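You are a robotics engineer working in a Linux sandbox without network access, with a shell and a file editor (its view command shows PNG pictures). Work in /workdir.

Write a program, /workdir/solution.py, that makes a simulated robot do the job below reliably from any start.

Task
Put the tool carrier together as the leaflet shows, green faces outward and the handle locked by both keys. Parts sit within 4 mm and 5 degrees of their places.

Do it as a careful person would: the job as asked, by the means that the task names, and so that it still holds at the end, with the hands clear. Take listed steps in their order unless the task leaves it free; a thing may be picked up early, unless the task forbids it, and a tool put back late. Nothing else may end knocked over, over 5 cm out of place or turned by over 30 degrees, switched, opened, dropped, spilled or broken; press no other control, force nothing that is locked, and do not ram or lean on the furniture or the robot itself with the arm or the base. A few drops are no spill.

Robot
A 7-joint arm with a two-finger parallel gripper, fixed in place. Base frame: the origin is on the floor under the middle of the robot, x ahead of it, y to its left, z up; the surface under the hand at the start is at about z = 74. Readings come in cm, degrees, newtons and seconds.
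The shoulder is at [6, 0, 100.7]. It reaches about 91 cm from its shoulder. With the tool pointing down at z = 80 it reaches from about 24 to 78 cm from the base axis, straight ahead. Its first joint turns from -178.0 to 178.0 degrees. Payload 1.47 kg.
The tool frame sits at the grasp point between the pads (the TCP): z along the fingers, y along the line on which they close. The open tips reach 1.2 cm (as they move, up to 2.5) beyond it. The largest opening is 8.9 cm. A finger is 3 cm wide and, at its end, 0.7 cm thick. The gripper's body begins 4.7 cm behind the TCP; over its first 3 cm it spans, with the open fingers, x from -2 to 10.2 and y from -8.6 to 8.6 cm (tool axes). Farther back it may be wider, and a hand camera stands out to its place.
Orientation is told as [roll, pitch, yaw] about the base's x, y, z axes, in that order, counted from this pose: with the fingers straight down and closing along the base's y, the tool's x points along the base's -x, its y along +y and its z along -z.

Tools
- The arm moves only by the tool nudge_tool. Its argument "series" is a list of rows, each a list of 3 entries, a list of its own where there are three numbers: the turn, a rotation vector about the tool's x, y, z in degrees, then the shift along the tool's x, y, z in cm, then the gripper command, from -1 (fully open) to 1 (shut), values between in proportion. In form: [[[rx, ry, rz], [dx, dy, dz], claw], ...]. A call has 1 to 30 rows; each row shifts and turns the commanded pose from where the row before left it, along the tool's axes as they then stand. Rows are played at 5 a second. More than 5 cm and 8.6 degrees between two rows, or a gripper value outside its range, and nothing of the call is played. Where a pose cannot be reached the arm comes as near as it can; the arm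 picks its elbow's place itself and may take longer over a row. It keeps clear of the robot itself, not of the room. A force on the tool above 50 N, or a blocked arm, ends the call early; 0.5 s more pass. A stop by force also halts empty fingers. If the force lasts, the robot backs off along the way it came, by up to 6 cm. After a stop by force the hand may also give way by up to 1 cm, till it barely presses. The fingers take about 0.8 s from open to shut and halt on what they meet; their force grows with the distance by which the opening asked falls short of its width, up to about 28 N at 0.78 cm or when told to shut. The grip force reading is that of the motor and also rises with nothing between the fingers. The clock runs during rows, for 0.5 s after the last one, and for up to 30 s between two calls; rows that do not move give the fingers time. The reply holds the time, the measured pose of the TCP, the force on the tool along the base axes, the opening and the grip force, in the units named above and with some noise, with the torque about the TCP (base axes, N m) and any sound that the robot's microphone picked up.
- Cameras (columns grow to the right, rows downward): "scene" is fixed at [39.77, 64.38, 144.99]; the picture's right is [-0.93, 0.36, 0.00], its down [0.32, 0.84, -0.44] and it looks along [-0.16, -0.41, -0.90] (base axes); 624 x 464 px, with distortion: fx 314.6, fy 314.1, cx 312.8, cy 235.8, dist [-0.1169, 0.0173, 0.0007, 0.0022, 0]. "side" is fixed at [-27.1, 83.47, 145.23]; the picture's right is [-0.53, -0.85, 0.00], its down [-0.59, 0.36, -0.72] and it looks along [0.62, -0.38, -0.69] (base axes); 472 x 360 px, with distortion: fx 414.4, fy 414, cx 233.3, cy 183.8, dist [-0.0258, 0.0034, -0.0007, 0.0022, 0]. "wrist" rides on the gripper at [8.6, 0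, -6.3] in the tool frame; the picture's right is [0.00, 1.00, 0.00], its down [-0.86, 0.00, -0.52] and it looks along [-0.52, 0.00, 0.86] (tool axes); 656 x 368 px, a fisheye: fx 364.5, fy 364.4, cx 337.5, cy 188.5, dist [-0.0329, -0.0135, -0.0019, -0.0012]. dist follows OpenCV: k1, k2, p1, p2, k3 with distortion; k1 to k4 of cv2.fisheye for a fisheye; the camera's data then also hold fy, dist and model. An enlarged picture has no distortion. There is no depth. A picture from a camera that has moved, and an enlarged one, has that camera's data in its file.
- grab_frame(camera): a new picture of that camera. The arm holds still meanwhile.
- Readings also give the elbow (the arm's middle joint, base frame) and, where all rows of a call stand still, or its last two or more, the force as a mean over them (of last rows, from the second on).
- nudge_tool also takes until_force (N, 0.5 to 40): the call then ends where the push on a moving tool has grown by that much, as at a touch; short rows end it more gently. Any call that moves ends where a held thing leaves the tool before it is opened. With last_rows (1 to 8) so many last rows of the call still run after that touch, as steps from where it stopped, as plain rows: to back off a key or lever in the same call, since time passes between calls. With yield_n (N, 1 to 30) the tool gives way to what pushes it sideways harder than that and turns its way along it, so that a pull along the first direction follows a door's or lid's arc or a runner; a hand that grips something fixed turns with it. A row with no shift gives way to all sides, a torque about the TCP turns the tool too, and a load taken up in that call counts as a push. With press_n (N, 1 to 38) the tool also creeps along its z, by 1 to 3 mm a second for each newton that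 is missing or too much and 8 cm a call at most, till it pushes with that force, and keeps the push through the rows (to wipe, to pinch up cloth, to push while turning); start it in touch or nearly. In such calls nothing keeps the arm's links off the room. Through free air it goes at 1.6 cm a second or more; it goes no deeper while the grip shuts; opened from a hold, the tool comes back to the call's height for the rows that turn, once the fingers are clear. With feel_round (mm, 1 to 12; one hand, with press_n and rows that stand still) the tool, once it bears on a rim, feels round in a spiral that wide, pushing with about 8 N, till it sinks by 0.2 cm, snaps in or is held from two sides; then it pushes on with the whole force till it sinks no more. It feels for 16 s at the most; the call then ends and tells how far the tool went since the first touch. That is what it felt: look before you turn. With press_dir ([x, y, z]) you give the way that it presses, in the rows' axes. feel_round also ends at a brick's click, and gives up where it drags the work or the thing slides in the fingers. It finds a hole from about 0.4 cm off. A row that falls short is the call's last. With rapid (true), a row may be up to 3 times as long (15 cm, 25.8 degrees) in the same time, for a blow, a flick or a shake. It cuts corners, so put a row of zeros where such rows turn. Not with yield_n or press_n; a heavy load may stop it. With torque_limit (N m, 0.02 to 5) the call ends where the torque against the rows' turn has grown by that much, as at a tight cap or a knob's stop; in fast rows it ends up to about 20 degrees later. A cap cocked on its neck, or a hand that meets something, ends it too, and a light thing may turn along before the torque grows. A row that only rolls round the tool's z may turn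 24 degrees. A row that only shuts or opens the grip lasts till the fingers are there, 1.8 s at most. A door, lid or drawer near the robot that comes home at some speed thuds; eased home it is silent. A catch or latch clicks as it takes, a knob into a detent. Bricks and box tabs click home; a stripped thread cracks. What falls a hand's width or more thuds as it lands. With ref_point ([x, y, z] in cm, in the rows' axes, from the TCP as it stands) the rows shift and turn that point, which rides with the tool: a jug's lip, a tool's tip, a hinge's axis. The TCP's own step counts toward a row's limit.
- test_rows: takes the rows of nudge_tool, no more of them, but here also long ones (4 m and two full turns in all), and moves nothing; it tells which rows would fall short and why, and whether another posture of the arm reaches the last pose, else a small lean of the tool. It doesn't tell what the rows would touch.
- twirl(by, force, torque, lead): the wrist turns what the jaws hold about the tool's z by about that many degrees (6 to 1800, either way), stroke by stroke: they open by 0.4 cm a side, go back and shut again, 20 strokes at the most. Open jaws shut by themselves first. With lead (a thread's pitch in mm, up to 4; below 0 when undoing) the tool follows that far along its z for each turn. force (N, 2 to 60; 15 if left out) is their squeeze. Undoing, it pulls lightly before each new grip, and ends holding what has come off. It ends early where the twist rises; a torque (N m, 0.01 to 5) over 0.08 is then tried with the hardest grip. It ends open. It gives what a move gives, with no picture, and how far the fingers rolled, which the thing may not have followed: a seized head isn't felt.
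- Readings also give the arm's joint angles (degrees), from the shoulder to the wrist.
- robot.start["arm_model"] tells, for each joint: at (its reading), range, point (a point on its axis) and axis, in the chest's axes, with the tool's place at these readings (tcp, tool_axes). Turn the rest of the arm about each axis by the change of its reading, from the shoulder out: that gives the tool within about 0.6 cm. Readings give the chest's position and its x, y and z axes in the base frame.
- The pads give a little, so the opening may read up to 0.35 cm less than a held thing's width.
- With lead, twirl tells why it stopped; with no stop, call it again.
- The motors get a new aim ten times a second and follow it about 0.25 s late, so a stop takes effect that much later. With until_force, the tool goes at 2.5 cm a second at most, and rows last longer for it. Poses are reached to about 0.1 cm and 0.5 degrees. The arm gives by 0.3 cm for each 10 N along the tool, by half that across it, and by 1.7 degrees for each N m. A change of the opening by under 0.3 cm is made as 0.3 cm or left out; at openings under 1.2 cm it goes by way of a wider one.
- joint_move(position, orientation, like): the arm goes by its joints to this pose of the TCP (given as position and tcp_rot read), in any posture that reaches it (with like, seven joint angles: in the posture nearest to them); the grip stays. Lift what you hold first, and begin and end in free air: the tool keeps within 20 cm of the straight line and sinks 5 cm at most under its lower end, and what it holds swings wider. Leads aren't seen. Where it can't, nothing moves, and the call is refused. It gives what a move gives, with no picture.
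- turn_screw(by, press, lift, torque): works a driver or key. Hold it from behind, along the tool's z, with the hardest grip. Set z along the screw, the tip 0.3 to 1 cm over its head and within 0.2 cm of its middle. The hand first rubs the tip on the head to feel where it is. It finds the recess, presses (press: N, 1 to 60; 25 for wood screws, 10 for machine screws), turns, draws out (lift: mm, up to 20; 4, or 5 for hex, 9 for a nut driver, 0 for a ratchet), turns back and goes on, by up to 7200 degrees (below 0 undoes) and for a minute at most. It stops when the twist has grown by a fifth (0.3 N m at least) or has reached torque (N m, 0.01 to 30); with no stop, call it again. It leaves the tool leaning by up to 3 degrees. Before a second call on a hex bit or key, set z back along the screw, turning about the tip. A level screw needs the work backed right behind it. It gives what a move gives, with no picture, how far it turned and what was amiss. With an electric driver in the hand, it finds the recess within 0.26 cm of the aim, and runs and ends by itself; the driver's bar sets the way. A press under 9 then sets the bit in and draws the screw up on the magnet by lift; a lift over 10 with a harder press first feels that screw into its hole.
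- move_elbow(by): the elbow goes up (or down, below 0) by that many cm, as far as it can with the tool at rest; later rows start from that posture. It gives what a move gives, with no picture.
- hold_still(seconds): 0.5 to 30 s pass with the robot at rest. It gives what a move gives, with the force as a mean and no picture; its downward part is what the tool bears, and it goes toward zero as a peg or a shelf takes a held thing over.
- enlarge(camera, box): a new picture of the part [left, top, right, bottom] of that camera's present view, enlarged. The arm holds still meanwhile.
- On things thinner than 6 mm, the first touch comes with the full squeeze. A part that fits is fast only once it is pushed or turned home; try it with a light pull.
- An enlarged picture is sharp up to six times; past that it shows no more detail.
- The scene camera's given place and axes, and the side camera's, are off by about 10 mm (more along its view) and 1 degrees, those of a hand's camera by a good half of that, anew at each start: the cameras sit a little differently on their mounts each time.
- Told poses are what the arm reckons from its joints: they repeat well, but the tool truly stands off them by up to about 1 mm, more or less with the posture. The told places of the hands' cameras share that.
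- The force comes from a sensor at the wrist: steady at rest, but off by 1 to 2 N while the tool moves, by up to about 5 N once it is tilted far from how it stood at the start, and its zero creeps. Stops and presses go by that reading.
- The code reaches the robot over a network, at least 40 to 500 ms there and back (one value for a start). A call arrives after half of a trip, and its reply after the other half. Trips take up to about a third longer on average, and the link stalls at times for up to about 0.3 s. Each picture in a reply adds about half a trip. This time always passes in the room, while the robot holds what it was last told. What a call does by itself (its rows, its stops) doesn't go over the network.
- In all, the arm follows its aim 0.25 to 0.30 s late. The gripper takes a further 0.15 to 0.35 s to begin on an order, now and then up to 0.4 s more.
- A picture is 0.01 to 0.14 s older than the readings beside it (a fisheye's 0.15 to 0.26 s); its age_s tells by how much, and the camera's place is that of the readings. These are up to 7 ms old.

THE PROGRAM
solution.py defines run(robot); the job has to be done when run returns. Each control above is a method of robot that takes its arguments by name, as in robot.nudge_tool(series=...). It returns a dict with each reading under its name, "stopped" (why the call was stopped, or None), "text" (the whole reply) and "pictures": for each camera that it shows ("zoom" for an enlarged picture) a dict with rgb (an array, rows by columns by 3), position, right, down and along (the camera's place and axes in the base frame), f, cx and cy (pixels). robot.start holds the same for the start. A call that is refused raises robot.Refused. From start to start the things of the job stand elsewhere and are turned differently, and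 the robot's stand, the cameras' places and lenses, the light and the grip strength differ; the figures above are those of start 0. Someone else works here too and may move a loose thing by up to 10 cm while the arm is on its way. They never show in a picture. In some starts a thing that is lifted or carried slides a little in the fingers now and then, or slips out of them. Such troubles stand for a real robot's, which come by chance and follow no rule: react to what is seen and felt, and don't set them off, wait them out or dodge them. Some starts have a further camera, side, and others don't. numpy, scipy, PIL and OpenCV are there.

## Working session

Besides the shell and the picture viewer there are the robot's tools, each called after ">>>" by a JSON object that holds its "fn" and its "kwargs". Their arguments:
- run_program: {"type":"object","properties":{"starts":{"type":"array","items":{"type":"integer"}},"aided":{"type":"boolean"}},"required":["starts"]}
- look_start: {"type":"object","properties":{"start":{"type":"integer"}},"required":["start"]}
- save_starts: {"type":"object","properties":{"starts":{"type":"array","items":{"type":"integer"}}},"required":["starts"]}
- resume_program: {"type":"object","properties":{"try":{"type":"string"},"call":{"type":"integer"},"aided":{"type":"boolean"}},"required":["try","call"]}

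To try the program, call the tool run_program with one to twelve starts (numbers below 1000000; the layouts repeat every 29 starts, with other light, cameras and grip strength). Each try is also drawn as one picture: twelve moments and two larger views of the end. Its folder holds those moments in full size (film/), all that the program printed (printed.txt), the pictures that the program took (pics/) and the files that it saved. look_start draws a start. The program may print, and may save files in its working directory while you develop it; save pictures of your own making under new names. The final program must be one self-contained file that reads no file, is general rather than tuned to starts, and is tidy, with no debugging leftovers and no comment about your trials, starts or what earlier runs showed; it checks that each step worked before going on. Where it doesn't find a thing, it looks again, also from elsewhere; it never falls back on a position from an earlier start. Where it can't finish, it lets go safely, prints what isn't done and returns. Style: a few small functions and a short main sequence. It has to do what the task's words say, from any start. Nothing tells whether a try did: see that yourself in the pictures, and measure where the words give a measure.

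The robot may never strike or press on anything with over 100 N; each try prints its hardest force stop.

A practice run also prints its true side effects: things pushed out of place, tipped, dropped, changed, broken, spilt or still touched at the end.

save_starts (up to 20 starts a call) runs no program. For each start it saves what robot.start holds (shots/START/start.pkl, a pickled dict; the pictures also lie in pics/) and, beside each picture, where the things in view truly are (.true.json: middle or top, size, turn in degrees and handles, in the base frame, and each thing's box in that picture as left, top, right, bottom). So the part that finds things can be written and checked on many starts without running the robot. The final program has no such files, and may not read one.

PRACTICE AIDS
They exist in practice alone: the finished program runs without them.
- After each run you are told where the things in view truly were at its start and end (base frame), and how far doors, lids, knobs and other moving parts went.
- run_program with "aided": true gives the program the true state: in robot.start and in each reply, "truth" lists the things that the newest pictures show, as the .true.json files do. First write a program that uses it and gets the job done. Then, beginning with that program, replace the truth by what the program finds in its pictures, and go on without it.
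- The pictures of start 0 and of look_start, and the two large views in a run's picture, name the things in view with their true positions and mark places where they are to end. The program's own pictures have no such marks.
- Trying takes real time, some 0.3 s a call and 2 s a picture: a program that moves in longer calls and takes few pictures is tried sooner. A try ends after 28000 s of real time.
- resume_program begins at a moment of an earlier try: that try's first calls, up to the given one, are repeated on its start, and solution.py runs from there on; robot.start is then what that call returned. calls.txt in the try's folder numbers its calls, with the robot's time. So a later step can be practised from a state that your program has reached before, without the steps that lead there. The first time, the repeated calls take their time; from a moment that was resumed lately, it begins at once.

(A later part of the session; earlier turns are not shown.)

View /workdir/runs/024_start0/film.png

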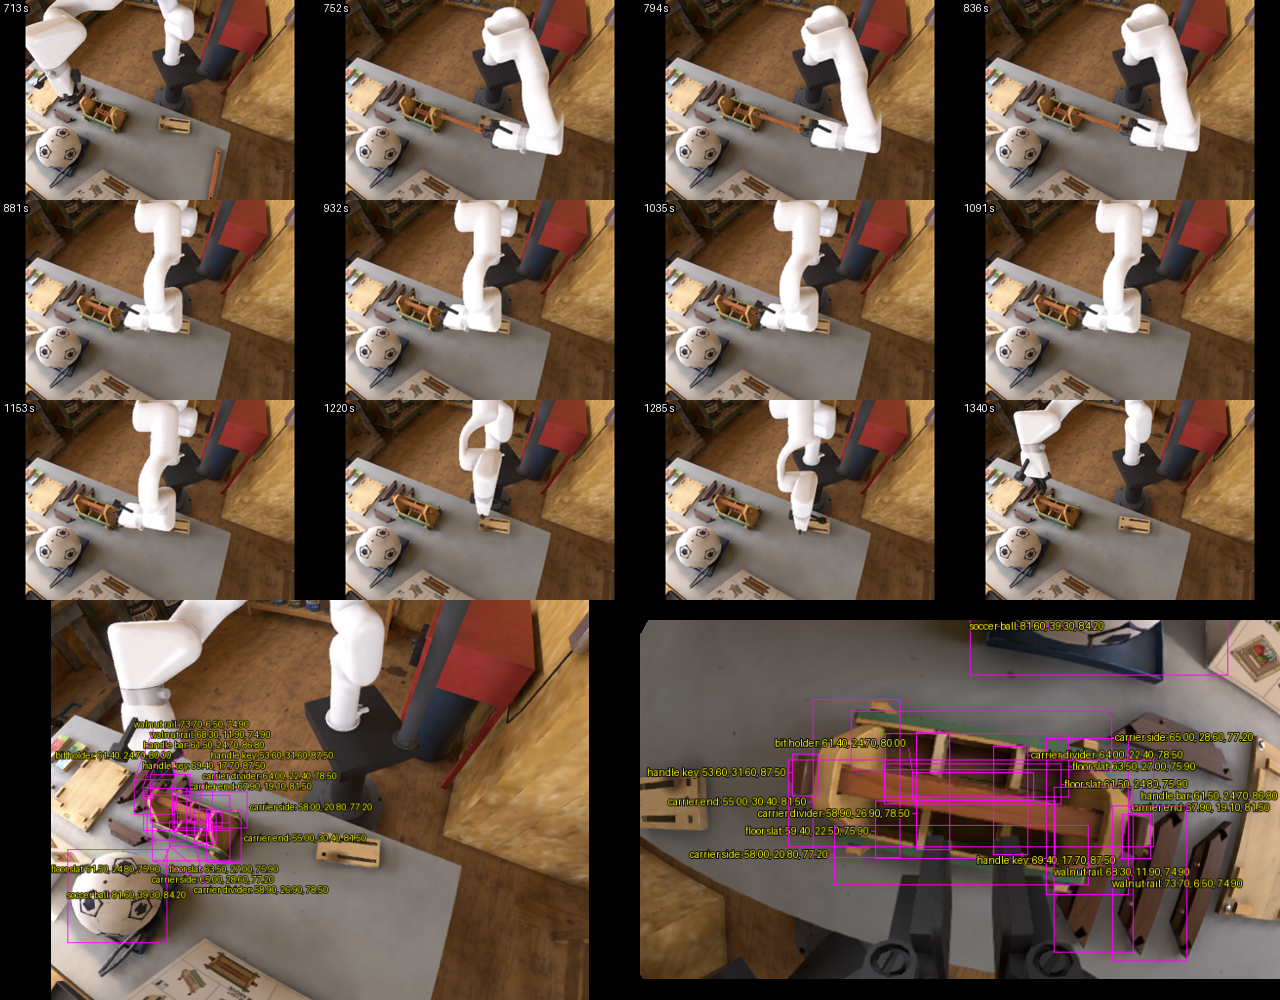

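```bash
cd /workdir; wc -l src/*.py; cat src/build.sh; cat src/10_base.py src/15_note.py src/20_shapes.py
```

```text
   76 src/10_base.py
    8 src/15_note.py
  163 src/20_shapes.py
  114 src/30_arm.py
  410 src/40_see.py
  189 src/50_plan.py
  373 src/60_work.py
   26 src/hooks_bar.py
   50 src/hooks_dev.py
   18 src/hooks_elbow.py
   17 src/hooks_hand.py
   21 src/hooks_ramp.py
   17 src/hooks_survey.py
 1482 total
#!/bin/bash
# build.sh [resume-tuple] [until]
cd /workdir/src; (cat [0-9]*.py; echo "RESUME = ${1:-None}"; echo "UNTIL = ${2:-13}"; cat hooks_dev.py) > /workdir/solution.py; python3 -m py_compile /workdir/solution.py
"""Puts the wooden tool carrier together in the order of its leaflet.

Lengths are in cm, angles in degrees, and a pose is a 4 x 4 matrix in the base frame.
"""
from contextlib import suppress
from functools import lru_cache
from itertools import combinations, permutations, product

import cv2
import numpy as np
from scipy import fft, ndimage
from scipy.optimize import least_squares
from scipy.spatial import ConvexHull, cKDTree
from scipy.spatial.transform import Rotation

inv, norm = np.linalg.inv, np.linalg.norm

TABLE = 74.0
SHOULDER = np.array([6.0, 0.0, 100.7])
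FULL_OPEN = 8.88
DOWN = np.diag([-1.0, 1.0, -1.0, 1.0])
CAMERA = np.array([[0, -0.8561, -0.5168, 8.635], [1, 0, 0, 0], [0, -0.5168, 0.8561, -6.32], [0, 0, 0, 1]])


class Trouble(Exception):
    """A step did not work."""


# ---------------------------------------------------------------- poses

def shift(x=0.0, y=0.0, z=0.0):
    T = np.eye(4)
    T[:3, 3] = x, y, z
    return T


def turn(x=0.0, y=0.0, z=0.0):
    T = np.eye(4)
    T[:3, :3] = Rotation.from_rotvec([x, y, z], degrees=True).as_matrix()
    return T


def twist(v):
    return shift(*v[:3]) @ turn(*v[3:])


def untwist(T):
    return np.r_[T[:3, 3], Rotation.from_matrix(T[:3, :3]).as_rotvec(degrees=True)]


def apply(T, points):
    return points @ T[:3, :3].T + T[:3, 3]


def unit(v):
    return v / (norm(v, axis=-1, keepdims=True) + 1e-12)


def wrap(angle):
    return (angle + 180) % 360 - 180


def heading(v):
    return np.degrees(np.arctan2(v[1], v[0]))


def gap(A, B):
    """Distance and angle between two poses."""
    v = untwist(inv(A) @ B)
    return norm(v[:3]), norm(v[3:])


def around(bearing, radius, z):
    return shift(*SHOULDER[:2], z) @ turn(z=bearing) @ shift(radius)


LOG = []


def note(*a):
    LOG.append(" ".join(np.array2string(x, precision=2, suppress_small=True) if isinstance(x, np.ndarray) else
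                        "%.2f" % x if isinstance(x, (float, np.floating)) else str(x) for x in a).replace("np.float64", ""))


# ---------------------------------------------------------------- shapes

WOOD, GREEN, RED, ANY = range(4)


def slab(profile, y0, y1):
    """Corners of a convex (x, z) profile drawn out along y."""
    return np.array([(x, y, z) for x, z in profile for y in (y0, y1)], float)


def block(x0, x1, y0, y1, z0, z1):
    return slab(product((x0, x1), (z0, z1)), y0, y1)


def pair(corners):
    return [corners, corners * [-1, 1, 1]]


def even(half):
    return half + [(-x, z) for x, z in half]


class Solid:
    """A body of convex pieces, each with a colour."""

    def __init__(self, *groups):
        self.pieces = [p for _, pieces in groups for p in pieces]
        self.colours = [colour for colour, pieces in groups for _ in pieces]
        self.planes = [np.unique(ConvexHull(p).equations.round(6) + 0.0, axis=0) for p in self.pieces]
        self.corners = np.vstack(self.pieces)
        self.size = np.ptp(self.corners, axis=0)
        self.middle = (self.corners.min(0) + self.corners.max(0)) / 2
        self.firsts = np.cumsum([0] + [len(p) for p in self.planes[:-1]])
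        self.all_planes = np.vstack(self.planes)

    def distances(self, points):
        """How far each point lies outside each piece."""
        return np.maximum.reduceat(points @ self.all_planes[:, :3].T + self.all_planes[:, 3], self.firsts, axis=1)

    def hides(self, points, eye):
        """Which points the body hides from the eye."""
        height = points @ self.all_planes[:, :3].T + self.all_planes[:, 3] + 0.02
        slope = (eye - points) @ self.all_planes[:, :3].T + 1e-12
        enter = np.maximum.reduceat(np.where(slope < 0, -height / slope, 0), self.firsts, axis=1)
        leave = np.minimum.reduceat(np.where(slope > 0, -height / slope, 1), self.firsts, axis=1)
        return (np.maximum(enter, 0) < np.minimum(leave, 1)).any(1)


class Shape(Solid):
    """A solid with points along its edges (to see it by) and on its skin (to keep clear of it)."""

    def __init__(self, *groups, bevel=0.06):
        super().__init__(*groups)
        self.bevel = bevel
        self.edges = np.vstack([self.edge_points(k) for k in range(len(self.pieces))])
        skins = [self.skin_points(k) for k in range(len(self.pieces))]
        self.skin = np.vstack(skins)
        self.skin_colours = np.repeat(self.colours, [len(s) for s in skins])
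        self.cloud = np.vstack([self.corners, self.edges[::10, 0], self.skin[:, 0]])

    def edge_points(self, k):
        """Rows of point, direction and the two face normals; seams within one colour are left out."""
        corners, planes, rows = self.pieces[k], self.planes[k], []
        on = abs(corners @ planes[:, :3].T + planes[:, 3]) < 1e-3
        for i, j in combinations(range(len(planes)), 2):
            ends = corners[on[:, i] & on[:, j]]
            if len(ends) == 2 and norm(ends[1] - ends[0]) > 0.38:
                length, way = norm(ends[1] - ends[0]), unit(ends[1] - ends[0])
                for s in np.linspace(0.12, length - 0.12, int(7 + 12 * length ** 0.75)):
                    rows.append([ends[0] + s * way, way, planes[i, :3], planes[j, :3]])
        rows = np.array(rows)
        real = np.ones(len(rows), bool)
        for a, b in ((rows[:, 2], rows[:, 3]), (rows[:, 3], rows[:, 2])):
            beyond = rows[:, 0] + 0.04 * unit(b - a * (a * b).sum(1, keepdims=True)) - 0.02 * a
            real &= self.distances(beyond)[:, np.equal(self.colours, self.colours[k])].min(1) > 0
        return rows[real]

    def skin_points(self, k):
        """Rows of point and normal."""
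        corners, rows = self.pieces[k], []
        spans = zip(corners.min(0), corners.max(0))
        grid = np.array(list(product(*[np.linspace(a + 0.2, b - 0.2, int(1.5 + b - a)) for a, b in spans])))
        for plane in self.planes[k]:
            points = grid - (grid @ plane[:3] + plane[3])[:, None] * plane[:3]
            points = points[np.unique(np.round(points / 0.8), axis=0, return_index=True)[1]]
            bare = self.distances(points + 0.05 * plane[:3]).min(1) > 0
            rows += [[p, plane[:3]] for p in points[bare & (self.distances(points)[:, k] < 1e-3)]]
        return np.array(rows).reshape(-1, 2, 3)


def side_layer(y0, y1, middle):
    return (middle + pair(block(8.57, 10.03, y0, y1, 3.2, 6.4))
            + pair(slab([(10.03, 0), (11.4, 0), (11.4, 6), (11, 6.4), (10.03, 6.4)], y0, y1)))


# Every part stands on z = 0, is longest along x and is gripped across y.
END = Shape((WOOD, [block(-6.8, 6.8, -0.7, 0.7, 0, 3.2), block(-4.55, 4.55, 0.7, 2.1, 0, 1.2),
                    slab(even([(4.6, 3.2), (4.6, 6.4), (4.3, 7.85), (3.11, 11.5)]), -0.7, 0.7),
                    slab(even([(2.26, 14.1), (2.19, 14.3), (1.45, 15)]), -0.7, 0.7)]
             + pair(slab([(1.1, 11.5), (3.11, 11.5), (2.26, 14.1), (1.1, 14.1)], -0.7, 0.7))
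             + pair(slab([(5.87, 3.2), (6.8, 3.2), (6.8, 6.2), (6.6, 6.4), (6.07, 6.4), (5.87, 6.2)], -0.7, 0.7))),
            bevel=0.08)
SLAT = Shape((WOOD, [block(-8.54, 8.54, -1.5, 1.5, 0, 1.4)]))
SIDE = Shape((GREEN, side_layer(-0.6, 0.2, [block(-8.57, 8.57, -0.6, 0.2, 0, 6.4)])),
             (WOOD, side_layer(0.2, 0.6, [slab(even([(2.97, 0), (2.97, 6.23), (2.8, 6.4)]), 0.2, 0.6)]
                               + pair(slab([(3.83, 0), (3.83, 6.23), (4, 6.4), (8.57, 6.4), (8.57, 0)], 0.2, 0.6)))),
             bevel=0.04)
DIVIDER = Shape((WOOD, [block(-5, 5, -0.4, 0.4, 0, 3.2)]
                 + pair(slab([(1.24, 3.2), (1.24, 3.65), (1.39, 3.8), (5, 3.8), (5, 3.2)], -0.4, 0.4))), bevel=0.04)
HOLDER = Shape((RED, [block(-5, 5, -1.2, 1.2, 0.6, 1.6), block(-2.95, 2.95, -1.2, 1.2, 0, 0.6)]
                + pair(block(3.86, 5, -1.2, 1.2, 0, 0.6))), bevel=0.04)
CHEEK = slab([(0.43, 0), (0.43, 2.08), (0.55, 2.2), (0.9, 2.2), (0.9, 0)], 9.8, 11.1)[:, [1, 0, 2]]
BAR = Shape((RED, [slab(even([(10.03, 0), (10.03, 2.08), (9.91, 2.2)]), -0.9, 0.9)] + pair(CHEEK) + pair(CHEEK * [1, -1, 1])
             + pair(np.vstack([slab([(10.89, 0), (10.89, 2.08), (11.01, 2.2), (12, 2.2), (12, 0)], -0.9, 0.9),
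                               block(12, 12.8, -0.65, 0.65, 0.25, 1.95)[4:]]))), bevel=0.1)
KEY = Shape((ANY, [np.vstack([block(-1.2, 1.2, -0.3, 0.3, 3.3, 5.5), block(-1.1, 1.1, -0.4, 0.4, 3.3, 5.5),
                              block(-1.1, 1.1, -0.3, 0.3, 3.2, 5.6)]),
                   np.vstack([block(-0.4, 0.4, -0.4, 0.4, 0.6, 3.2), slab([(-0.22, 0), (0.22, 0)], -0.22, 0.22)])]), bevel=0)
STAND = Shape((WOOD, [block(-8.4, 8.4, -3.8, 3.8, 0, 1.9)]), bevel=0.04)
IN_STAND = [(shape, shift(x, y, 0.5)) for shape, x in ((DIVIDER, -2.4), (KEY, 6.4)) for y in (-2.4, 2.4)]
FULL_STAND = Shape((WOOD, STAND.pieces), *[(s.colours[0], [apply(T, p) for p in s.pieces]) for s, T in IN_STAND])
LOPSIDED = END, SIDE, FULL_STAND
KIT = {"side": (SIDE, 2), "end": (END, 2), "stand": (FULL_STAND, 1), "slat": (SLAT, 3), "handle bar": (BAR, 1),
       "bit holder": (HOLDER, 1)}


def tip_depth(width):
    """How far the finger tips stand out beyond the TCP."""
    return np.sqrt(5.5 ** 2 - (width / 2 - 0.83) ** 2) - 2.97


@lru_cache(None)
def gripper(width):
    """The hand in the tool's axes: fingers, knuckles, body, wrist and camera."""
    y, z = width / 2, tip_depth(width)
    knuckle = y + 5.25 - 0.13 * width
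    finger = [block(-1.55, 1.55, y, y + 0.7, z - 1.2, z), block(-1.55, 1.55, y, y + 1.5, z - 4.4, z - 0.85),
              np.vstack([block(-1.55, 1.55, y + 0.3, y + 1.7, z - 6, z - 4), block(-1.55, 1.55, y, y + 3.2, -6, z - 5.9)]),
              block(-0.65, 0.65, y + 2, knuckle, -7.5, z - 6.2 - 0.12 * width)]
    body = [np.vstack([block(-2.5, 2.5, -5.1, 5.1, -6, -4.7), block(-3.75, 3.75, -4.6, 4.6, -15, -14)]),
            block(-3.8, 3.8, -5.2, 5.2, -30, -15), block(-5.6, -3, -1.6, 1.6, -12, -8.3),
            slab([(7.2, -7.7), (8.5, -9.8), (10.75, -8.55), (9.5, -6.5)], -1.25, 1.25),
            slab([(3, -12.7), (3, -11.4), (8, -8.6), (8, -9.5)], -0.5, 0.5)]
    return Solid((ANY, finger + [p * [1, -1, 1] for p in finger] + body))


class Part:
    def __init__(self, name, shape, pose):
        self.name, self.shape, self.pose = name, shape, pose

    def cloud(self):
        return apply(self.pose, self.shape.cloud)

    def middle(self):
        return apply(self.pose, self.shape.middle)

    def point(self, x=0.0, y=0.0, z=0.0):
        return apply(self.pose, np.array([x, y, z]))

    def at(self, pose):
        return Part(self.name, self.shape, pose)
```

```bash
cd /workdir; cat src/30_arm.py src/40_see.py
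```

```text
# ---------------------------------------------------------------- the arm

def wrist_joint(tool):
    """Where the joint before the last lies: behind the hand and towards the shoulder."""
    axis = tool[:3, 2]
    behind = tool[:3, 3] - 24.7 * axis
    return behind + 7.6 * unit(np.cross(axis, np.cross(SHOULDER - behind, axis)))


def spare_reach(tool):
    """How much farther the arm could stretch, or fold, with the tool at this pose."""
    wrist = wrist_joint(tool) - SHOULDER
    return min(64.9 - norm(wrist), norm(wrist[:2]) - 16, norm(tool[:2, 3] - SHOULDER[:2]) - 21)


def polar(tool):
    """Bearing, radius, height, roll of the last joint and lean of a tool pose."""
    offset = tool[:3, 3] - SHOULDER
    bearing = heading(offset)
    axis = (turn(z=-bearing) @ tool)[:3, 2]
    lean = unit(np.cross([0, 0, -1], axis)) * np.degrees(np.arccos(np.clip(-axis[2], -1, 1)))
    roll = heading((turn(*-lean) @ turn(z=-bearing) @ tool)[:3, 0])
    return np.array([bearing, norm(offset[:2]), tool[2, 3], roll, *lean[:2]])


def unpolar(v):
    return around(*v[:3]) @ turn(*v[4:]) @ turn(z=v[3] + 180) @ DOWN


def aimed(spot, roll, pitch, height):
    """The tool pose at which the camera looks at a spot from this far above it."""
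    tool = turn(z=heading(spot - SHOULDER) + roll + 180) @ DOWN @ turn(y=pitch)
    camera = tool @ CAMERA
    return shift(*(spot - camera[:3, 3] + camera[:3, 2] * height / camera[2, 2])) @ tool


def line(start, goal, step=3.5):
    """Poses on the straight way to goal, a row apart."""
    distance, angle = gap(start, goal)
    n = max(1, int(np.ceil(max(distance / step, angle / min(8.0, 4 * step)))))
    v = untwist(inv(start) @ goal)
    return [start @ twist(v * k / n) for k in range(1, n + 1)]


def sweep(start, goal):
    """Poses on a straight way that turns the tool so that the last joint stays in its range."""
    a, b = polar(start), polar(goal)

    def between(t):
        offset = start[:3, 3] * (1 - t) + goal[:3, 3] * t - SHOULDER
        return unpolar([heading(offset), max(norm(offset[:2]), min(a[1], b[1], 42)), *(a + (b - a) * t)[2:]])

    steps = np.array([gap(between(k / 8), between((k + 1) / 8)) for k in range(8)])
    n = max(1, int(np.ceil(8 * (steps / [4.0, 7.5]).max())))
    return [between(k / n) for k in range(1, n + 1)]


class Arm:
    """Plays poses as rows and keeps the latest readings."""

    def __init__(self, robot):
        self.robot = robot
        self.width = FULL_OPEN
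        self.read(robot.start)
        self.aim = self.pose

    def read(self, reply):
        self.reply = reply
        lean = Rotation.from_euler("xyz", reply["tcp_rot"], degrees=True).as_rotvec(degrees=True)
        self.pose = shift(*reply["position"]) @ turn(*lean) @ DOWN
        self.opening = reply["opening"]
        self.force = np.array(reply["ft_force"])
        return reply["stopped"]

    def play(self, poses, width=None, rest=1, **guard):
        """Runs through the poses; gives the reason if the robot stopped early."""
        self.width = self.width if width is None else width
        claw = float(np.clip(1 - 2 * self.width / FULL_OPEN, -1, 1))
        poses = [self.aim] + list(poses)
        steps = [untwist(inv(a) @ b) for a, b in zip(poses, poses[1:])] + [np.zeros(6)] * rest
        rows = [[v[3:].tolist(), v[:3].tolist(), claw] for v in steps]
        for k in range(0, len(rows), 30):
            stopped = self.read(self.robot.nudge_tool(series=rows[k:k + 30], **guard))
            if stopped:
                break
        # The motors leave out the very smallest steps; asking for these again would only make them hunt.
        way, spin = untwist(inv(self.pose) @ poses[-1]).reshape(2, 3)
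        self.aim = self.pose @ shift(*unit(way) * min(norm(way) / 2, 0.04)) @ turn(*unit(spin) * min(norm(spin), 0.28))
        return stopped

    def go(self, goal, step=3.5, **options):
        stopped = self.play(line(self.pose, goal, step), **options)
        note("   go", untwist(inv(goal) @ self.pose), self.force, stopped and stopped[:60] or "")
        return stopped

    def jaws(self, width):
        self.play([], width)

    def raise_elbow(self):
        """Brings the elbow back to the top if it has drifted to one side. The hand must be well clear of things."""
        if abs(self.reply["joint angles"][2]) > 30:
            bearing, _, _, roll = polar(self.pose)[:4]
            with suppress(self.robot.Refused):
                self.read(self.robot.joint_move(position=self.reply["position"], orientation=self.reply["tcp_rot"],
                                                like=[bearing, 20, 0, 90, 0, 70, -roll]))
                self.aim = self.pose
            note("   elbow", self.reply["joint angles"])

    def picture(self, width):
        """The middle of the wrist camera's view, this many pixels wide and free of distortion."""
        box = [337 - width // 2, 0, 337 + width // 2, 368]
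        return self.robot.enlarge(camera="wrist", box=box)["pictures"]["zoom"]


# ---------------------------------------------------------------- seeing

ON_TABLE = np.array([1, 1, 0.02, 0.05, 0.05, 5.0])
HALF_VIEW = 29.0
CELL = 0.4
GRID = np.stack(np.meshgrid(np.arange(288) * CELL - 20, np.arange(400) * CELL - 60, indexing="ij"), -1)


def ramp(x, low, high):
    return np.clip((x - low) / (high - low), 0, 1)


def sample(image, pixels):
    """The image's values at the pixels; 0 outside of it."""
    flat = pixels.reshape(-1, 2).astype(np.float32)
    grid = np.resize(flat, (len(flat) // 1024 + 1, 1024, 2))
    values = cv2.remap(image, grid, None, cv2.INTER_LINEAR).reshape(-1, *image.shape[2:])
    return values[:len(flat)].reshape(*pixels.shape[:-1], *image.shape[2:])


class View:
    """A wrist picture with the camera's pose."""

    def __init__(self, picture, opening, mount):
        self.rgb, self.focus = picture["rgb"], picture["f"]
        self.centre = np.array([picture["cx"], picture["cy"]])
        axes = Rotation.from_matrix(np.stack([picture[k] for k in ("right", "down", "along")], 1))
        self.told = shift(*picture["position"]) @ turn(*axes.as_rotvec(degrees=True))
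        self.tool = self.told @ inv(CAMERA)
        self.opening = opening
        rays = (np.indices(self.rgb.shape[:2])[::-1].transpose(1, 2, 0) - self.centre) / self.focus
        self.framed = abs(unit(rays)[..., 1] * np.arctan(norm(rays, axis=2))) < np.radians(HALF_VIEW)
        self.smooth = cv2.GaussianBlur(np.sqrt(self.rgb.astype(np.float32)), (0, 0), 0.7)
        self.set_mount(mount)
        self.colours = self.colour_maps()

    def set_mount(self, mount):
        self.pose = self.told @ mount
        self.clear = self.framed.astype(np.float32)
        self.blank(gripper(round(self.opening, 1)).pieces[:8], self.tool, 0.1)

    def blank(self, pieces, pose, margin):
        """Leaves out what these convex pieces cover."""
        for piece in pieces:
            grown = piece + margin * np.sign(piece - piece.mean(0))
            outline = np.clip(self.pixels(apply(pose, grown)), -5000, 5000).astype(np.int32)
            cv2.fillConvexPoly(self.clear, cv2.convexHull(outline), 0)

    def pixels(self, points):
        seen = apply(inv(self.pose), points)
        return seen[..., :2] / np.maximum(seen[..., 2:], 0.1) * self.focus + self.centre

    def colour_maps(self):
        """How much each pixel looks like wood, green paint, red wood, or any colour but grey."""
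        r, g, b = np.log(self.smooth.transpose(2, 0, 1) ** 2 + 4)
        red, yellow = r - g, g - b
        grey = (np.hypot(red, yellow) < 0.25) & (self.clear > 0)
        if grey.mean() > 0.05:
            red, yellow = red - np.median(red[grey]), yellow - np.median(yellow[grey])
        tint = ramp(np.hypot(red, yellow), 0.15, 0.33)
        hue = np.degrees(np.arctan2(yellow, red))
        wood = ramp(hue, 42, 52) * ramp(hue, 115, 100)
        green = ramp(hue % 360, 100, 115) * ramp(hue % 360, 230, 200)
        return np.dstack([wood, green, ramp(hue, 58, 48) * ramp(hue, 10, 25), np.ones_like(hue)]) * tint[..., None]

    def unhidden(self, points, parts):
        """Which points lie in the picture, behind neither a finger nor a part."""
        pixels = self.pixels(points)
        shown = (sample(self.clear, pixels) > 0.99) & (abs(pixels - 327.5).max(1) < 322)
        for part in parts:
            outline = self.pixels(apply(part.pose, part.shape.corners))
            near = shown & (pixels > outline.min(0)).all(1) & (pixels < outline.max(0)).all(1)
            if near.any():
                back = inv(part.pose)
                shown[near] = ~part.shape.hides(apply(back, points[near]), apply(back, self.pose[:3, 3]))
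        return shown


class Trace:
    """The edges that a part should show in a view, and the contrast found across them."""

    def __init__(self, part, view, others, reach):
        index = np.arange(0, len(part.shape.edges), int(np.clip(norm(part.middle() - view.pose[:3, 3]) / 9, 1, 4)))
        rows = part.shape.edges[index]
        sight = unit(apply(inv(part.pose), view.pose[:3, 3]) - rows[:, 0])
        facing = np.einsum("nkj,nj->nk", rows[:, 2:], sight)
        rim = facing.prod(1) < 0
        flatness = abs((rows[:, 2] * rows[:, 3]).sum(1))
        keep = (facing.max(1) > 0) & (rim | (flatness < 0.75)) & (norm(np.cross(rows[:, 1], sight), axis=1) > 0.25)
        keep[keep] = view.unhidden(apply(part.pose, rows[keep, 0]), [part] + [p for p in others if p is not part])
        rows, sight, self.rim, sharp = rows[keep], sight[keep], rim[keep], flatness[keep] < 0.5
        self.index, self.count = index[keep], len(rows)
        if not self.count:
            return
        out = unit(np.cross(rows[:, 1], sight))
        out *= np.sign((out * (rows[:, 2] + rows[:, 3])).sum(1, keepdims=True) + 1e-9)
        cut = abs(np.einsum("nkj,nj->nk", rows[:, 2:], out)).min(1) * part.shape.bevel * self.rim * sharp
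        points = rows[:, 0] - cut[:, None] * out
        self.pixels = view.pixels(apply(part.pose, points))
        way = unit(view.pixels(apply(part.pose, points + 0.01 * rows[:, 1])) - self.pixels)
        across = way[:, ::-1] * [1, -1]
        self.part, self.view, self.points = part, view, apply(part.pose, points)
        seen = apply(inv(view.pose), self.points)
        self.scale = view.focus / seen[:, 2]
        pull = np.c_[across, -(across * seen[:, :2]).sum(1) / seen[:, 2]] * self.scale[:, None]
        self.pull = pull @ view.pose[:3, :3].T
        self.reach = np.maximum(reach * self.scale, 2.5)
        self.offsets = np.arange(-np.ceil(self.reach.max()) - 2, np.ceil(self.reach.max()) + 2.1)
        strip = self.pixels[:, None] + across[:, None] * self.offsets[:, None]
        slope = np.gradient(sum(sample(view.smooth, strip + k * way[:, None]) for k in (-2, 0, 2)) / 3, axis=1)
        self.contrast = norm(slope - 0.55 * slope.mean(2, keepdims=True), axis=2)
        self.contrast *= abs(strip - 327.5).max(2) < 324

    def slopes(self, frame):
        """How many pixels each edge point moves as the part shifts and turns in this frame."""
        pull = self.pull @ frame[:3, :3]
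        return np.c_[pull, np.radians(np.cross(apply(inv(frame), self.points), pull))]

    def support(self, frame, moves):
        """For each small move of the part, how much contrast its edges would lie on."""
        wide = ndimage.maximum_filter1d(self.contrast, 1 + 2 * int(np.median(self.reach) / 12 + 0.5), axis=1)
        index = np.clip(np.rint(self.slopes(frame) @ moves.T - self.offsets[0]), 0, len(self.offsets) - 1).astype(int)
        return (0.5 + 0.5 * self.rim) @ np.take_along_axis(ramp(wide, 0.05, 0.4), index, 1)

    def nearest(self):
        """Distance in pixels to the likeliest edge in the picture, and its weight."""
        before, here, after = self.contrast[:, :-2], self.contrast[:, 1:-1], self.contrast[:, 2:]
        far = abs(self.offsets[1:-1]) / self.reach[:, None]
        score = np.minimum(here, 0.8) * np.exp(-1.4 * far ** 2) * ((here >= before) & (here > after) & (far <= 1))
        best = np.arange(self.count), score.argmax(1)
        bend = np.minimum(before[best] - 2 * here[best] + after[best], -1e-6)
        offset = self.offsets[1:-1][best[1]] + np.clip(0.5 * (before[best] - after[best]) / bend, -0.5, 0.5)
        return offset, ramp(here[best], 0.06, 0.3) * (score[best] > 0) * (0.4 + 0.6 * self.rim)

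    def hits(self):
        """How well each point lies on an edge in the picture."""
        offset, weight = self.nearest()
        return weight * (abs(offset) < 0.8 + 0.05 * self.scale)


def traces(part, views, others, reach):
    return [t for t in (Trace(part, view, others, reach) for view in views) if t.count > 5]


def displace(parts, frame, move):
    for part in parts:
        part.pose = frame @ twist(move) @ inv(frame) @ part.pose


def snap(parts, frame, spans, views, others):
    """Moves parts together to the best of a grid of poses; spans gives the range of each freedom of the frame."""
    moves = np.array(list(product(*[np.linspace(-s, s, 17) if s else [0] for s in spans])))
    reach = max(spans[:3]) + np.radians(max(spans[3:])) * parts[0].shape.size.max() / 2
    support = sum(t.support(frame, moves) for part in parts for t in traces(part, views, others, reach))
    displace(parts, frame, moves[np.argmax(support - 1e-6 * norm(moves, axis=1))])


def weights(trace, offset, weight):
    noise = 0.4 + 0.025 * trace.scale
    return weight / (1 + (offset / np.maximum(trace.reach / 4, noise)) ** 2) / noise ** 2 / 10


def settle(groups, views, others, reaches=(0.3, 0.18, 0.12)):
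    """Fits poses to the edges nearby. A group holds parts that move as one, a frame, and the slack in that frame."""
    slack = np.concatenate([group[2] for group in groups])
    moved = np.zeros(len(slack))
    for reach in reaches:
        found = [(np.hstack([t.slopes(frame) * (part in parts) for parts, frame, _ in groups]), t, *t.nearest())
                 for part in {p for group in groups for p in group[0]} for t in traces(part, views, others, reach)]
        move = np.zeros(len(slack))
        for _ in range(4):
            stiffness, force = np.diag(slack ** -2.0), -moved / slack ** 2
            for slopes, trace, offset, weight in found:
                weighted = slopes.T * weights(trace, offset - slopes @ move, weight)
                stiffness, force = stiffness + weighted @ slopes, force + weighted @ offset
            move = np.linalg.solve(stiffness, force)
        moved += move
        for (parts, frame, _), v in zip(groups, move.reshape(-1, 6)):
            displace(parts, frame, v)


def refit(parts, frame, slack, spans, views, others):
    """Fits parts that move as one; a farther pose within the spans is taken only where it is clearly better."""
    moved = [part.at(part.pose) for part in parts]
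    scene = [part for part in others if part not in parts] + moved
    snap(moved, frame, spans, views, scene)
    settle([(moved, frame, np.maximum(slack, np.divide(spans, 3)))], views, scene)
    settle([(parts, frame, slack)], views, others)
    here, there = ({(k, t.view, i): hit for k, part in enumerate(group) for t in traces(part, views, rest, 0.2)
                    for i, hit in zip(t.index, t.hits())} for group, rest in ((parts, others), (moved, scene)))
    near, far = (sum(hits[point] for point in here.keys() & there.keys()) for hits in (here, there))
    note("   refit", parts[0].name, near, far, untwist(inv(frame) @ moved[0].pose @ inv(parts[0].pose) @ frame))
    if far > 1.05 * near + 5:
        for part, copy in zip(parts, moved):
            part.pose = copy.pose


def likeness(part, views, others):
    """From 0 to 1: how well the pictures show the part's edges and colours at its pose."""
    points, hues = apply(part.pose, part.shape.skin[:, 0]), []
    for view in views:
        shown = view.unhidden(points, [part] + [p for p in others if p is not part])
        colours = sample(view.colours, view.pixels(points[shown]))
        hues += list(colours[np.arange(shown.sum()), part.shape.skin_colours[shown]])
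    edges = traces(part, views, others, 0.2)
    share = sum(t.hits().sum() for t in edges) / (30 + sum((0.4 + 0.6 * t.rim).sum() for t in edges))
    return share * min(1.0, 1.5 * np.mean(hues + [0.0]))


@lru_cache(24)
def top_map(views, height):
    """Seen from above at this height: where all views show which colour, their lines, and how many see it."""
    points = np.dstack([GRID, np.full(GRID.shape[:2], TABLE + height)]).astype(np.float32)
    colours, lines, count = np.zeros((*GRID.shape[:2], 4), np.float32), 0, 0
    least = np.full((2, *GRID.shape[:2]), 2, np.float32)
    for view in views:
        pixels = view.pixels(points)
        shown = sample(view.clear, pixels) > 0.99
        here = sample(view.colours, pixels) * shown[..., None]
        along_x, along_y = np.gradient(sample(view.smooth, pixels), axis=(0, 1))
        doubled = -((along_x + 1j * along_y) ** 2).sum(2)
        lines = lines + shown * doubled / (abs(doubled) + 0.5)
        colours, count = colours + here, count + shown
        tint = np.where(shown, here[..., ANY], 2)
        least = np.minimum(least, [tint, np.maximum(least[0], tint)])
    filled = np.where(count > 2, 0.6 * least[0] + 0.4 * least[1], np.where(count > 0, least[0], 0.5))
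    return filled[..., None] * colours / np.maximum(colours[..., ANY:], 0.5), lines / np.maximum(count, 2), count


def stencils(shape, rest, views):
    """Pairs of a map from above and of weighted points that should lie on it where the shape is."""
    steps = np.arange(-36, 37) * CELL
    for height in (0.7, 5.5, 10.5):
        points = np.stack(np.meshgrid(steps, steps, [height], indexing="ij"), -1).reshape(-1, 3)
        cut = shape.distances(apply(inv(rest), points)).min(1) < 0
        if cut.sum() > 20:
            ring = abs(ndimage.distance_transform_edt(~cut.reshape(len(steps), -1)).ravel() * CELL - 1.1) < 0.5
            colours = top_map(views, height)[0]
            tinted = np.minimum(colours[..., sorted(set(shape.colours))].sum(2), colours[..., ANY])
            yield tinted, points, 0.2 * (cut / cut.sum() - ring / ring.sum())
    points, ways = apply(rest, shape.edges[::4, 0]), shape.edges[::4, 1] @ rest[:3, :3].T
    heights = points[:, 2].round(1)
    weights = (abs(ways[:, 2]) < 0.1) * np.where(heights > 0.1, 1, 0.5)
    for height in sorted(set(heights), key=lambda h: -weights[heights == h].sum())[:4]:
        yield (top_map(views, height)[1], points,
               weights * (heights == height) / weights.sum() * (ways[:, 0] - 1j * ways[:, 1]) ** 2)


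def likely_poses(shape, rest, views, allowed):
    """The poses on the table at which the shape matches the maps from above, the best first."""
    yaws = np.arange(0, 360 if shape in LOPSIDED else 180, 3)
    size = GRID.shape[:2]
    sheets = [(fft.fft2(image.astype(np.complex64)), points[weights != 0], weights[weights != 0])
              for image, points, weights in stencils(shape, rest, views)]
    scores = []
    for yaw in yaws:
        total = 0
        for spectrum, points, weights in sheets:
            kernel = np.zeros(size, np.complex64)
            phase = np.exp(-2j * np.radians(yaw)) if np.iscomplexobj(weights) else 1
            np.add.at(kernel, tuple(np.rint(-apply(turn(z=yaw), points)[:, :2] / CELL).astype(int).T), weights * phase)
            total = total + spectrum * fft.fft2(kernel)
        scores.append(fft.ifft2(total).real * allowed)
    scores = np.array(scores)
    peaks = np.argwhere((scores == ndimage.maximum_filter(scores, 5, mode="wrap")) & (scores > 0.4 * scores.max()))
    peaks = sorted(peaks, key=lambda p: -scores[tuple(p)])[:200]
    return [shift(*GRID[i, j], TABLE) @ turn(z=yaws[k]) @ rest for k, i, j in peaks]


def facing_views(part, views, count=5):
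    """The views that show most of the part, nearest their middle."""
    points = part.cloud()[::10]
    return sorted(views, key=lambda v: norm(v.pixels(part.middle()) - v.centre) / v.focus
                  - 2 * v.unhidden(points, []).mean())[:count]


def detect(name, shape, count, views, known, allowed, rest=np.eye(4)):
    """Up to count parts of this shape that the views show, apart from the known ones."""
    rated, sure = [], []
    for pose in likely_poses(shape, rest, views, allowed):
        part = Part(name, shape, pose)
        if len(sure) == count or len(rated) > 10 * count or any(overlap(part, other, 0.15) for other in known + sure):
            continue
        near = facing_views(part, views)
        snap([part], pose @ inv(rest), [0.8, 0.8, 0, 0, 0, 50 / shape.size[0]], near, known + sure)
        settle([([part], pose @ inv(rest), ON_TABLE)], near, known + sure)
        rated.append((likeness(part, near, known + sure), part))
        if rated[-1][0] > 0.72 and not any(overlap(part, other) for other in known + sure):
            sure.append(part)
    found = []
    for score, part in sorted(rated, key=lambda r: -r[0]):
        if score > 0.55 and len(found) < count and not any(overlap(part, other) for other in known + found):
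            found.append(part)
    note("detect", name, [round(r[0], 2) for r in rated])
    return found


def overlap(a, b, share=0.03):
    inside = b.shape.distances(apply(inv(b.pose), a.cloud())).min(1) < -0.05
    return inside.mean() > share or norm(a.middle() - b.middle()) < 1.5


def matched_rays(views):
    """Pairs of views, and of directions in their cameras, that show the same spot."""
    sift, spots, pairs = cv2.SIFT_create(1500, contrastThreshold=0.02), [], []
    for view in views:
        mask = cv2.erode(view.clear.astype(np.uint8), np.ones((41, 41), np.uint8))
        points, marks = sift.detectAndCompute(cv2.cvtColor(view.rgb, cv2.COLOR_RGB2GRAY), mask)
        pixels = np.reshape([p.pt for p in points], (-1, 2)) - 0.25
        spots.append((unit(np.c_[(pixels - view.centre) / view.focus, np.ones(len(pixels))]), marks))
    for (i, (a, marks_a)), (j, (b, marks_b)) in combinations(enumerate(spots), 2):
        if len(a) > 2 and len(b) > 2 and 5 < norm(views[i].pose[:3, 3] - views[j].pose[:3, 3]) < 55:
            pairs += [(i, j, a[m.queryIdx], b[m.trainIdx]) for m, second in cv2.BFMatcher().knnMatch(marks_a, marks_b, 2)
                      if m.distance < 0.7 * second.distance]
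    return [np.array(column) for column in zip(*pairs)]


def triangulate(views, mount, i, j, a, b):
    """The spots where matched rays meet, and by what angle they miss each other."""
    poses = np.array([view.told @ mount for view in views])
    a, b = np.einsum("nij,nj->ni", poses[i, :3, :3], a), np.einsum("nij,nj->ni", poses[j, :3, :3], b)
    base, normal = poses[j, :3, 3] - poses[i, :3, 3], np.cross(a, b)
    depth = (np.cross(base, b) * normal).sum(1) / (normal ** 2).sum(1)
    miss = (base * normal).sum(1) / np.hypot(norm(np.cross(base, a), axis=1), norm(np.cross(base, b), axis=1))
    return poses[i, :3, 3] + depth[:, None] * a, np.degrees(miss)


def mount_from_spots(views):
    """How the camera sits on the hand, from spots seen twice; also those spots."""
    rays, mount = matched_rays(views), np.zeros(6)
    for scale in (1.0, 0.3, 0.08):
        def misses(v):
            return np.r_[triangulate(views, twist(v), *rays)[1], 0.05 * v]
        mount = least_squares(misses, mount, loss="cauchy", f_scale=scale).x
    spots, miss = triangulate(views, twist(mount), *rays)
    return twist(mount), spots[abs(miss) < 0.12]


def mount_from_edges(views, parts, mount):
    """Refines the camera's seat together with the poses of the parts on the table."""
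    for reach in (0.3, 0.2, 0.15, 0.12):
        size = 6 + 6 * len(parts)
        stiffness, force = np.diag(np.r_[[4.0] * 6, np.tile(ON_TABLE ** -2.0 * [1, 1, 100, 100, 100, 1], len(parts))]), np.zeros(size)
        for k, part in enumerate(parts):
            index = np.r_[:6, 6 + 6 * k:12 + 6 * k]
            for trace in traces(part, views, parts, reach):
                offset, weight = trace.nearest()
                slopes = np.c_[-trace.slopes(trace.view.pose), trace.slopes(part.pose)]
                weighted = slopes.T * weights(trace, offset, weight)
                stiffness[np.ix_(index, index)] += weighted @ slopes
                force[index] += weighted @ offset
        moves = np.linalg.solve(stiffness, force).reshape(-1, 6)
        mount = mount @ twist(moves[0])
        for view in views:
            view.set_mount(mount)
        for part, move in zip(parts, moves[1:]):
            part.pose = part.pose @ twist(move)
    return mount


def surroundings(views, parts, spots):
    """Points on the things that are not of the kit, and how far each cell lies inside the bare table."""
    seen, tinted = 0, 0
    for view in views:
        for part in parts:
            view.blank(part.shape.pieces, part.pose, 0.4)
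        pixels = view.pixels(np.dstack([GRID, np.full(GRID.shape[:2], TABLE)]))
        shown = sample(view.clear, pixels) > 0.99
        seen, tinted = seen + shown, tinted + shown * sample(view.colours[..., ANY], pixels)
    top_map.cache_clear()
    colours, _, count = top_map(views, 1.4)
    low = ndimage.binary_opening((colours[..., ANY] > 0.6) & (count > 1), np.ones((2, 2)))
    low = GRID[low & ~ndimage.binary_erosion(low, iterations=2) & (norm(GRID - SHOULDER[:2], axis=2) < 85)]
    low = thinned(np.c_[low, np.full(len(low), TABLE + 2.0)], 0.8)
    spots = thinned(spots[(spots[:, 2] > TABLE + 3) & (spots[:, 2] < TABLE + 32)], 0.7)
    spots = spots[cKDTree(clouds(parts)).query(spots)[0] > 2]
    spots = spots[cKDTree(spots).query(spots, 3)[0][:, 2] < 6]
    spread = np.array([(x, y, z) for x, y in ((2, 0), (-2, 0), (0, 2), (0, -2)) for z in range(2, -30, -2)])
    tall = (spots[:, None] + spread).reshape(-1, 3)
    tall = thinned(tall[tall[:, 2] > TABLE], 2.0)
    bare = (tinted < 0.4 * seen) & (distance_map(tall) > 4) | (distance_map(clouds(parts)) < 1.5)
    bare = ndimage.binary_closing(bare, np.ones((3, 3)))
    return np.vstack([low, tall]), ndimage.distance_transform_edt(bare & (norm(GRID - SHOULDER[:2], axis=2) > 24)) * CELL


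def thinned(points, spacing):
    return points[np.unique(np.floor(points / spacing), axis=0, return_index=True)[1]]


def survey(views):
    """The camera's seat, the kit's parts, the other things and the bare table, from views all over it."""
    mount, spots = mount_from_spots(views)
    for view in views:
        view.set_mount(mount)
    radius, parts = norm(GRID - SHOULDER[:2], axis=2), []
    allowed = (top_map(views, 0.7)[2] > 1) & (radius > 24) & (radius < 88)
    for name, (shape, count) in KIT.items():
        parts += detect(name, shape, count, views, parts, allowed)
    mount = mount_from_edges(views, parts, mount)
    return (mount, parts, *surroundings(views, parts, spots))


def unpacked(parts):
    """The parts, with the stand and what it holds told apart."""
    names = {DIVIDER: "divider", KEY: "key", STAND: "stand"}
    return [p for p in parts if p.shape is not FULL_STAND] + [
        Part(names[shape], shape, p.pose @ seat) for p in parts if p.shape is FULL_STAND
        for shape, seat in IN_STAND + [(STAND, np.eye(4))]]
```

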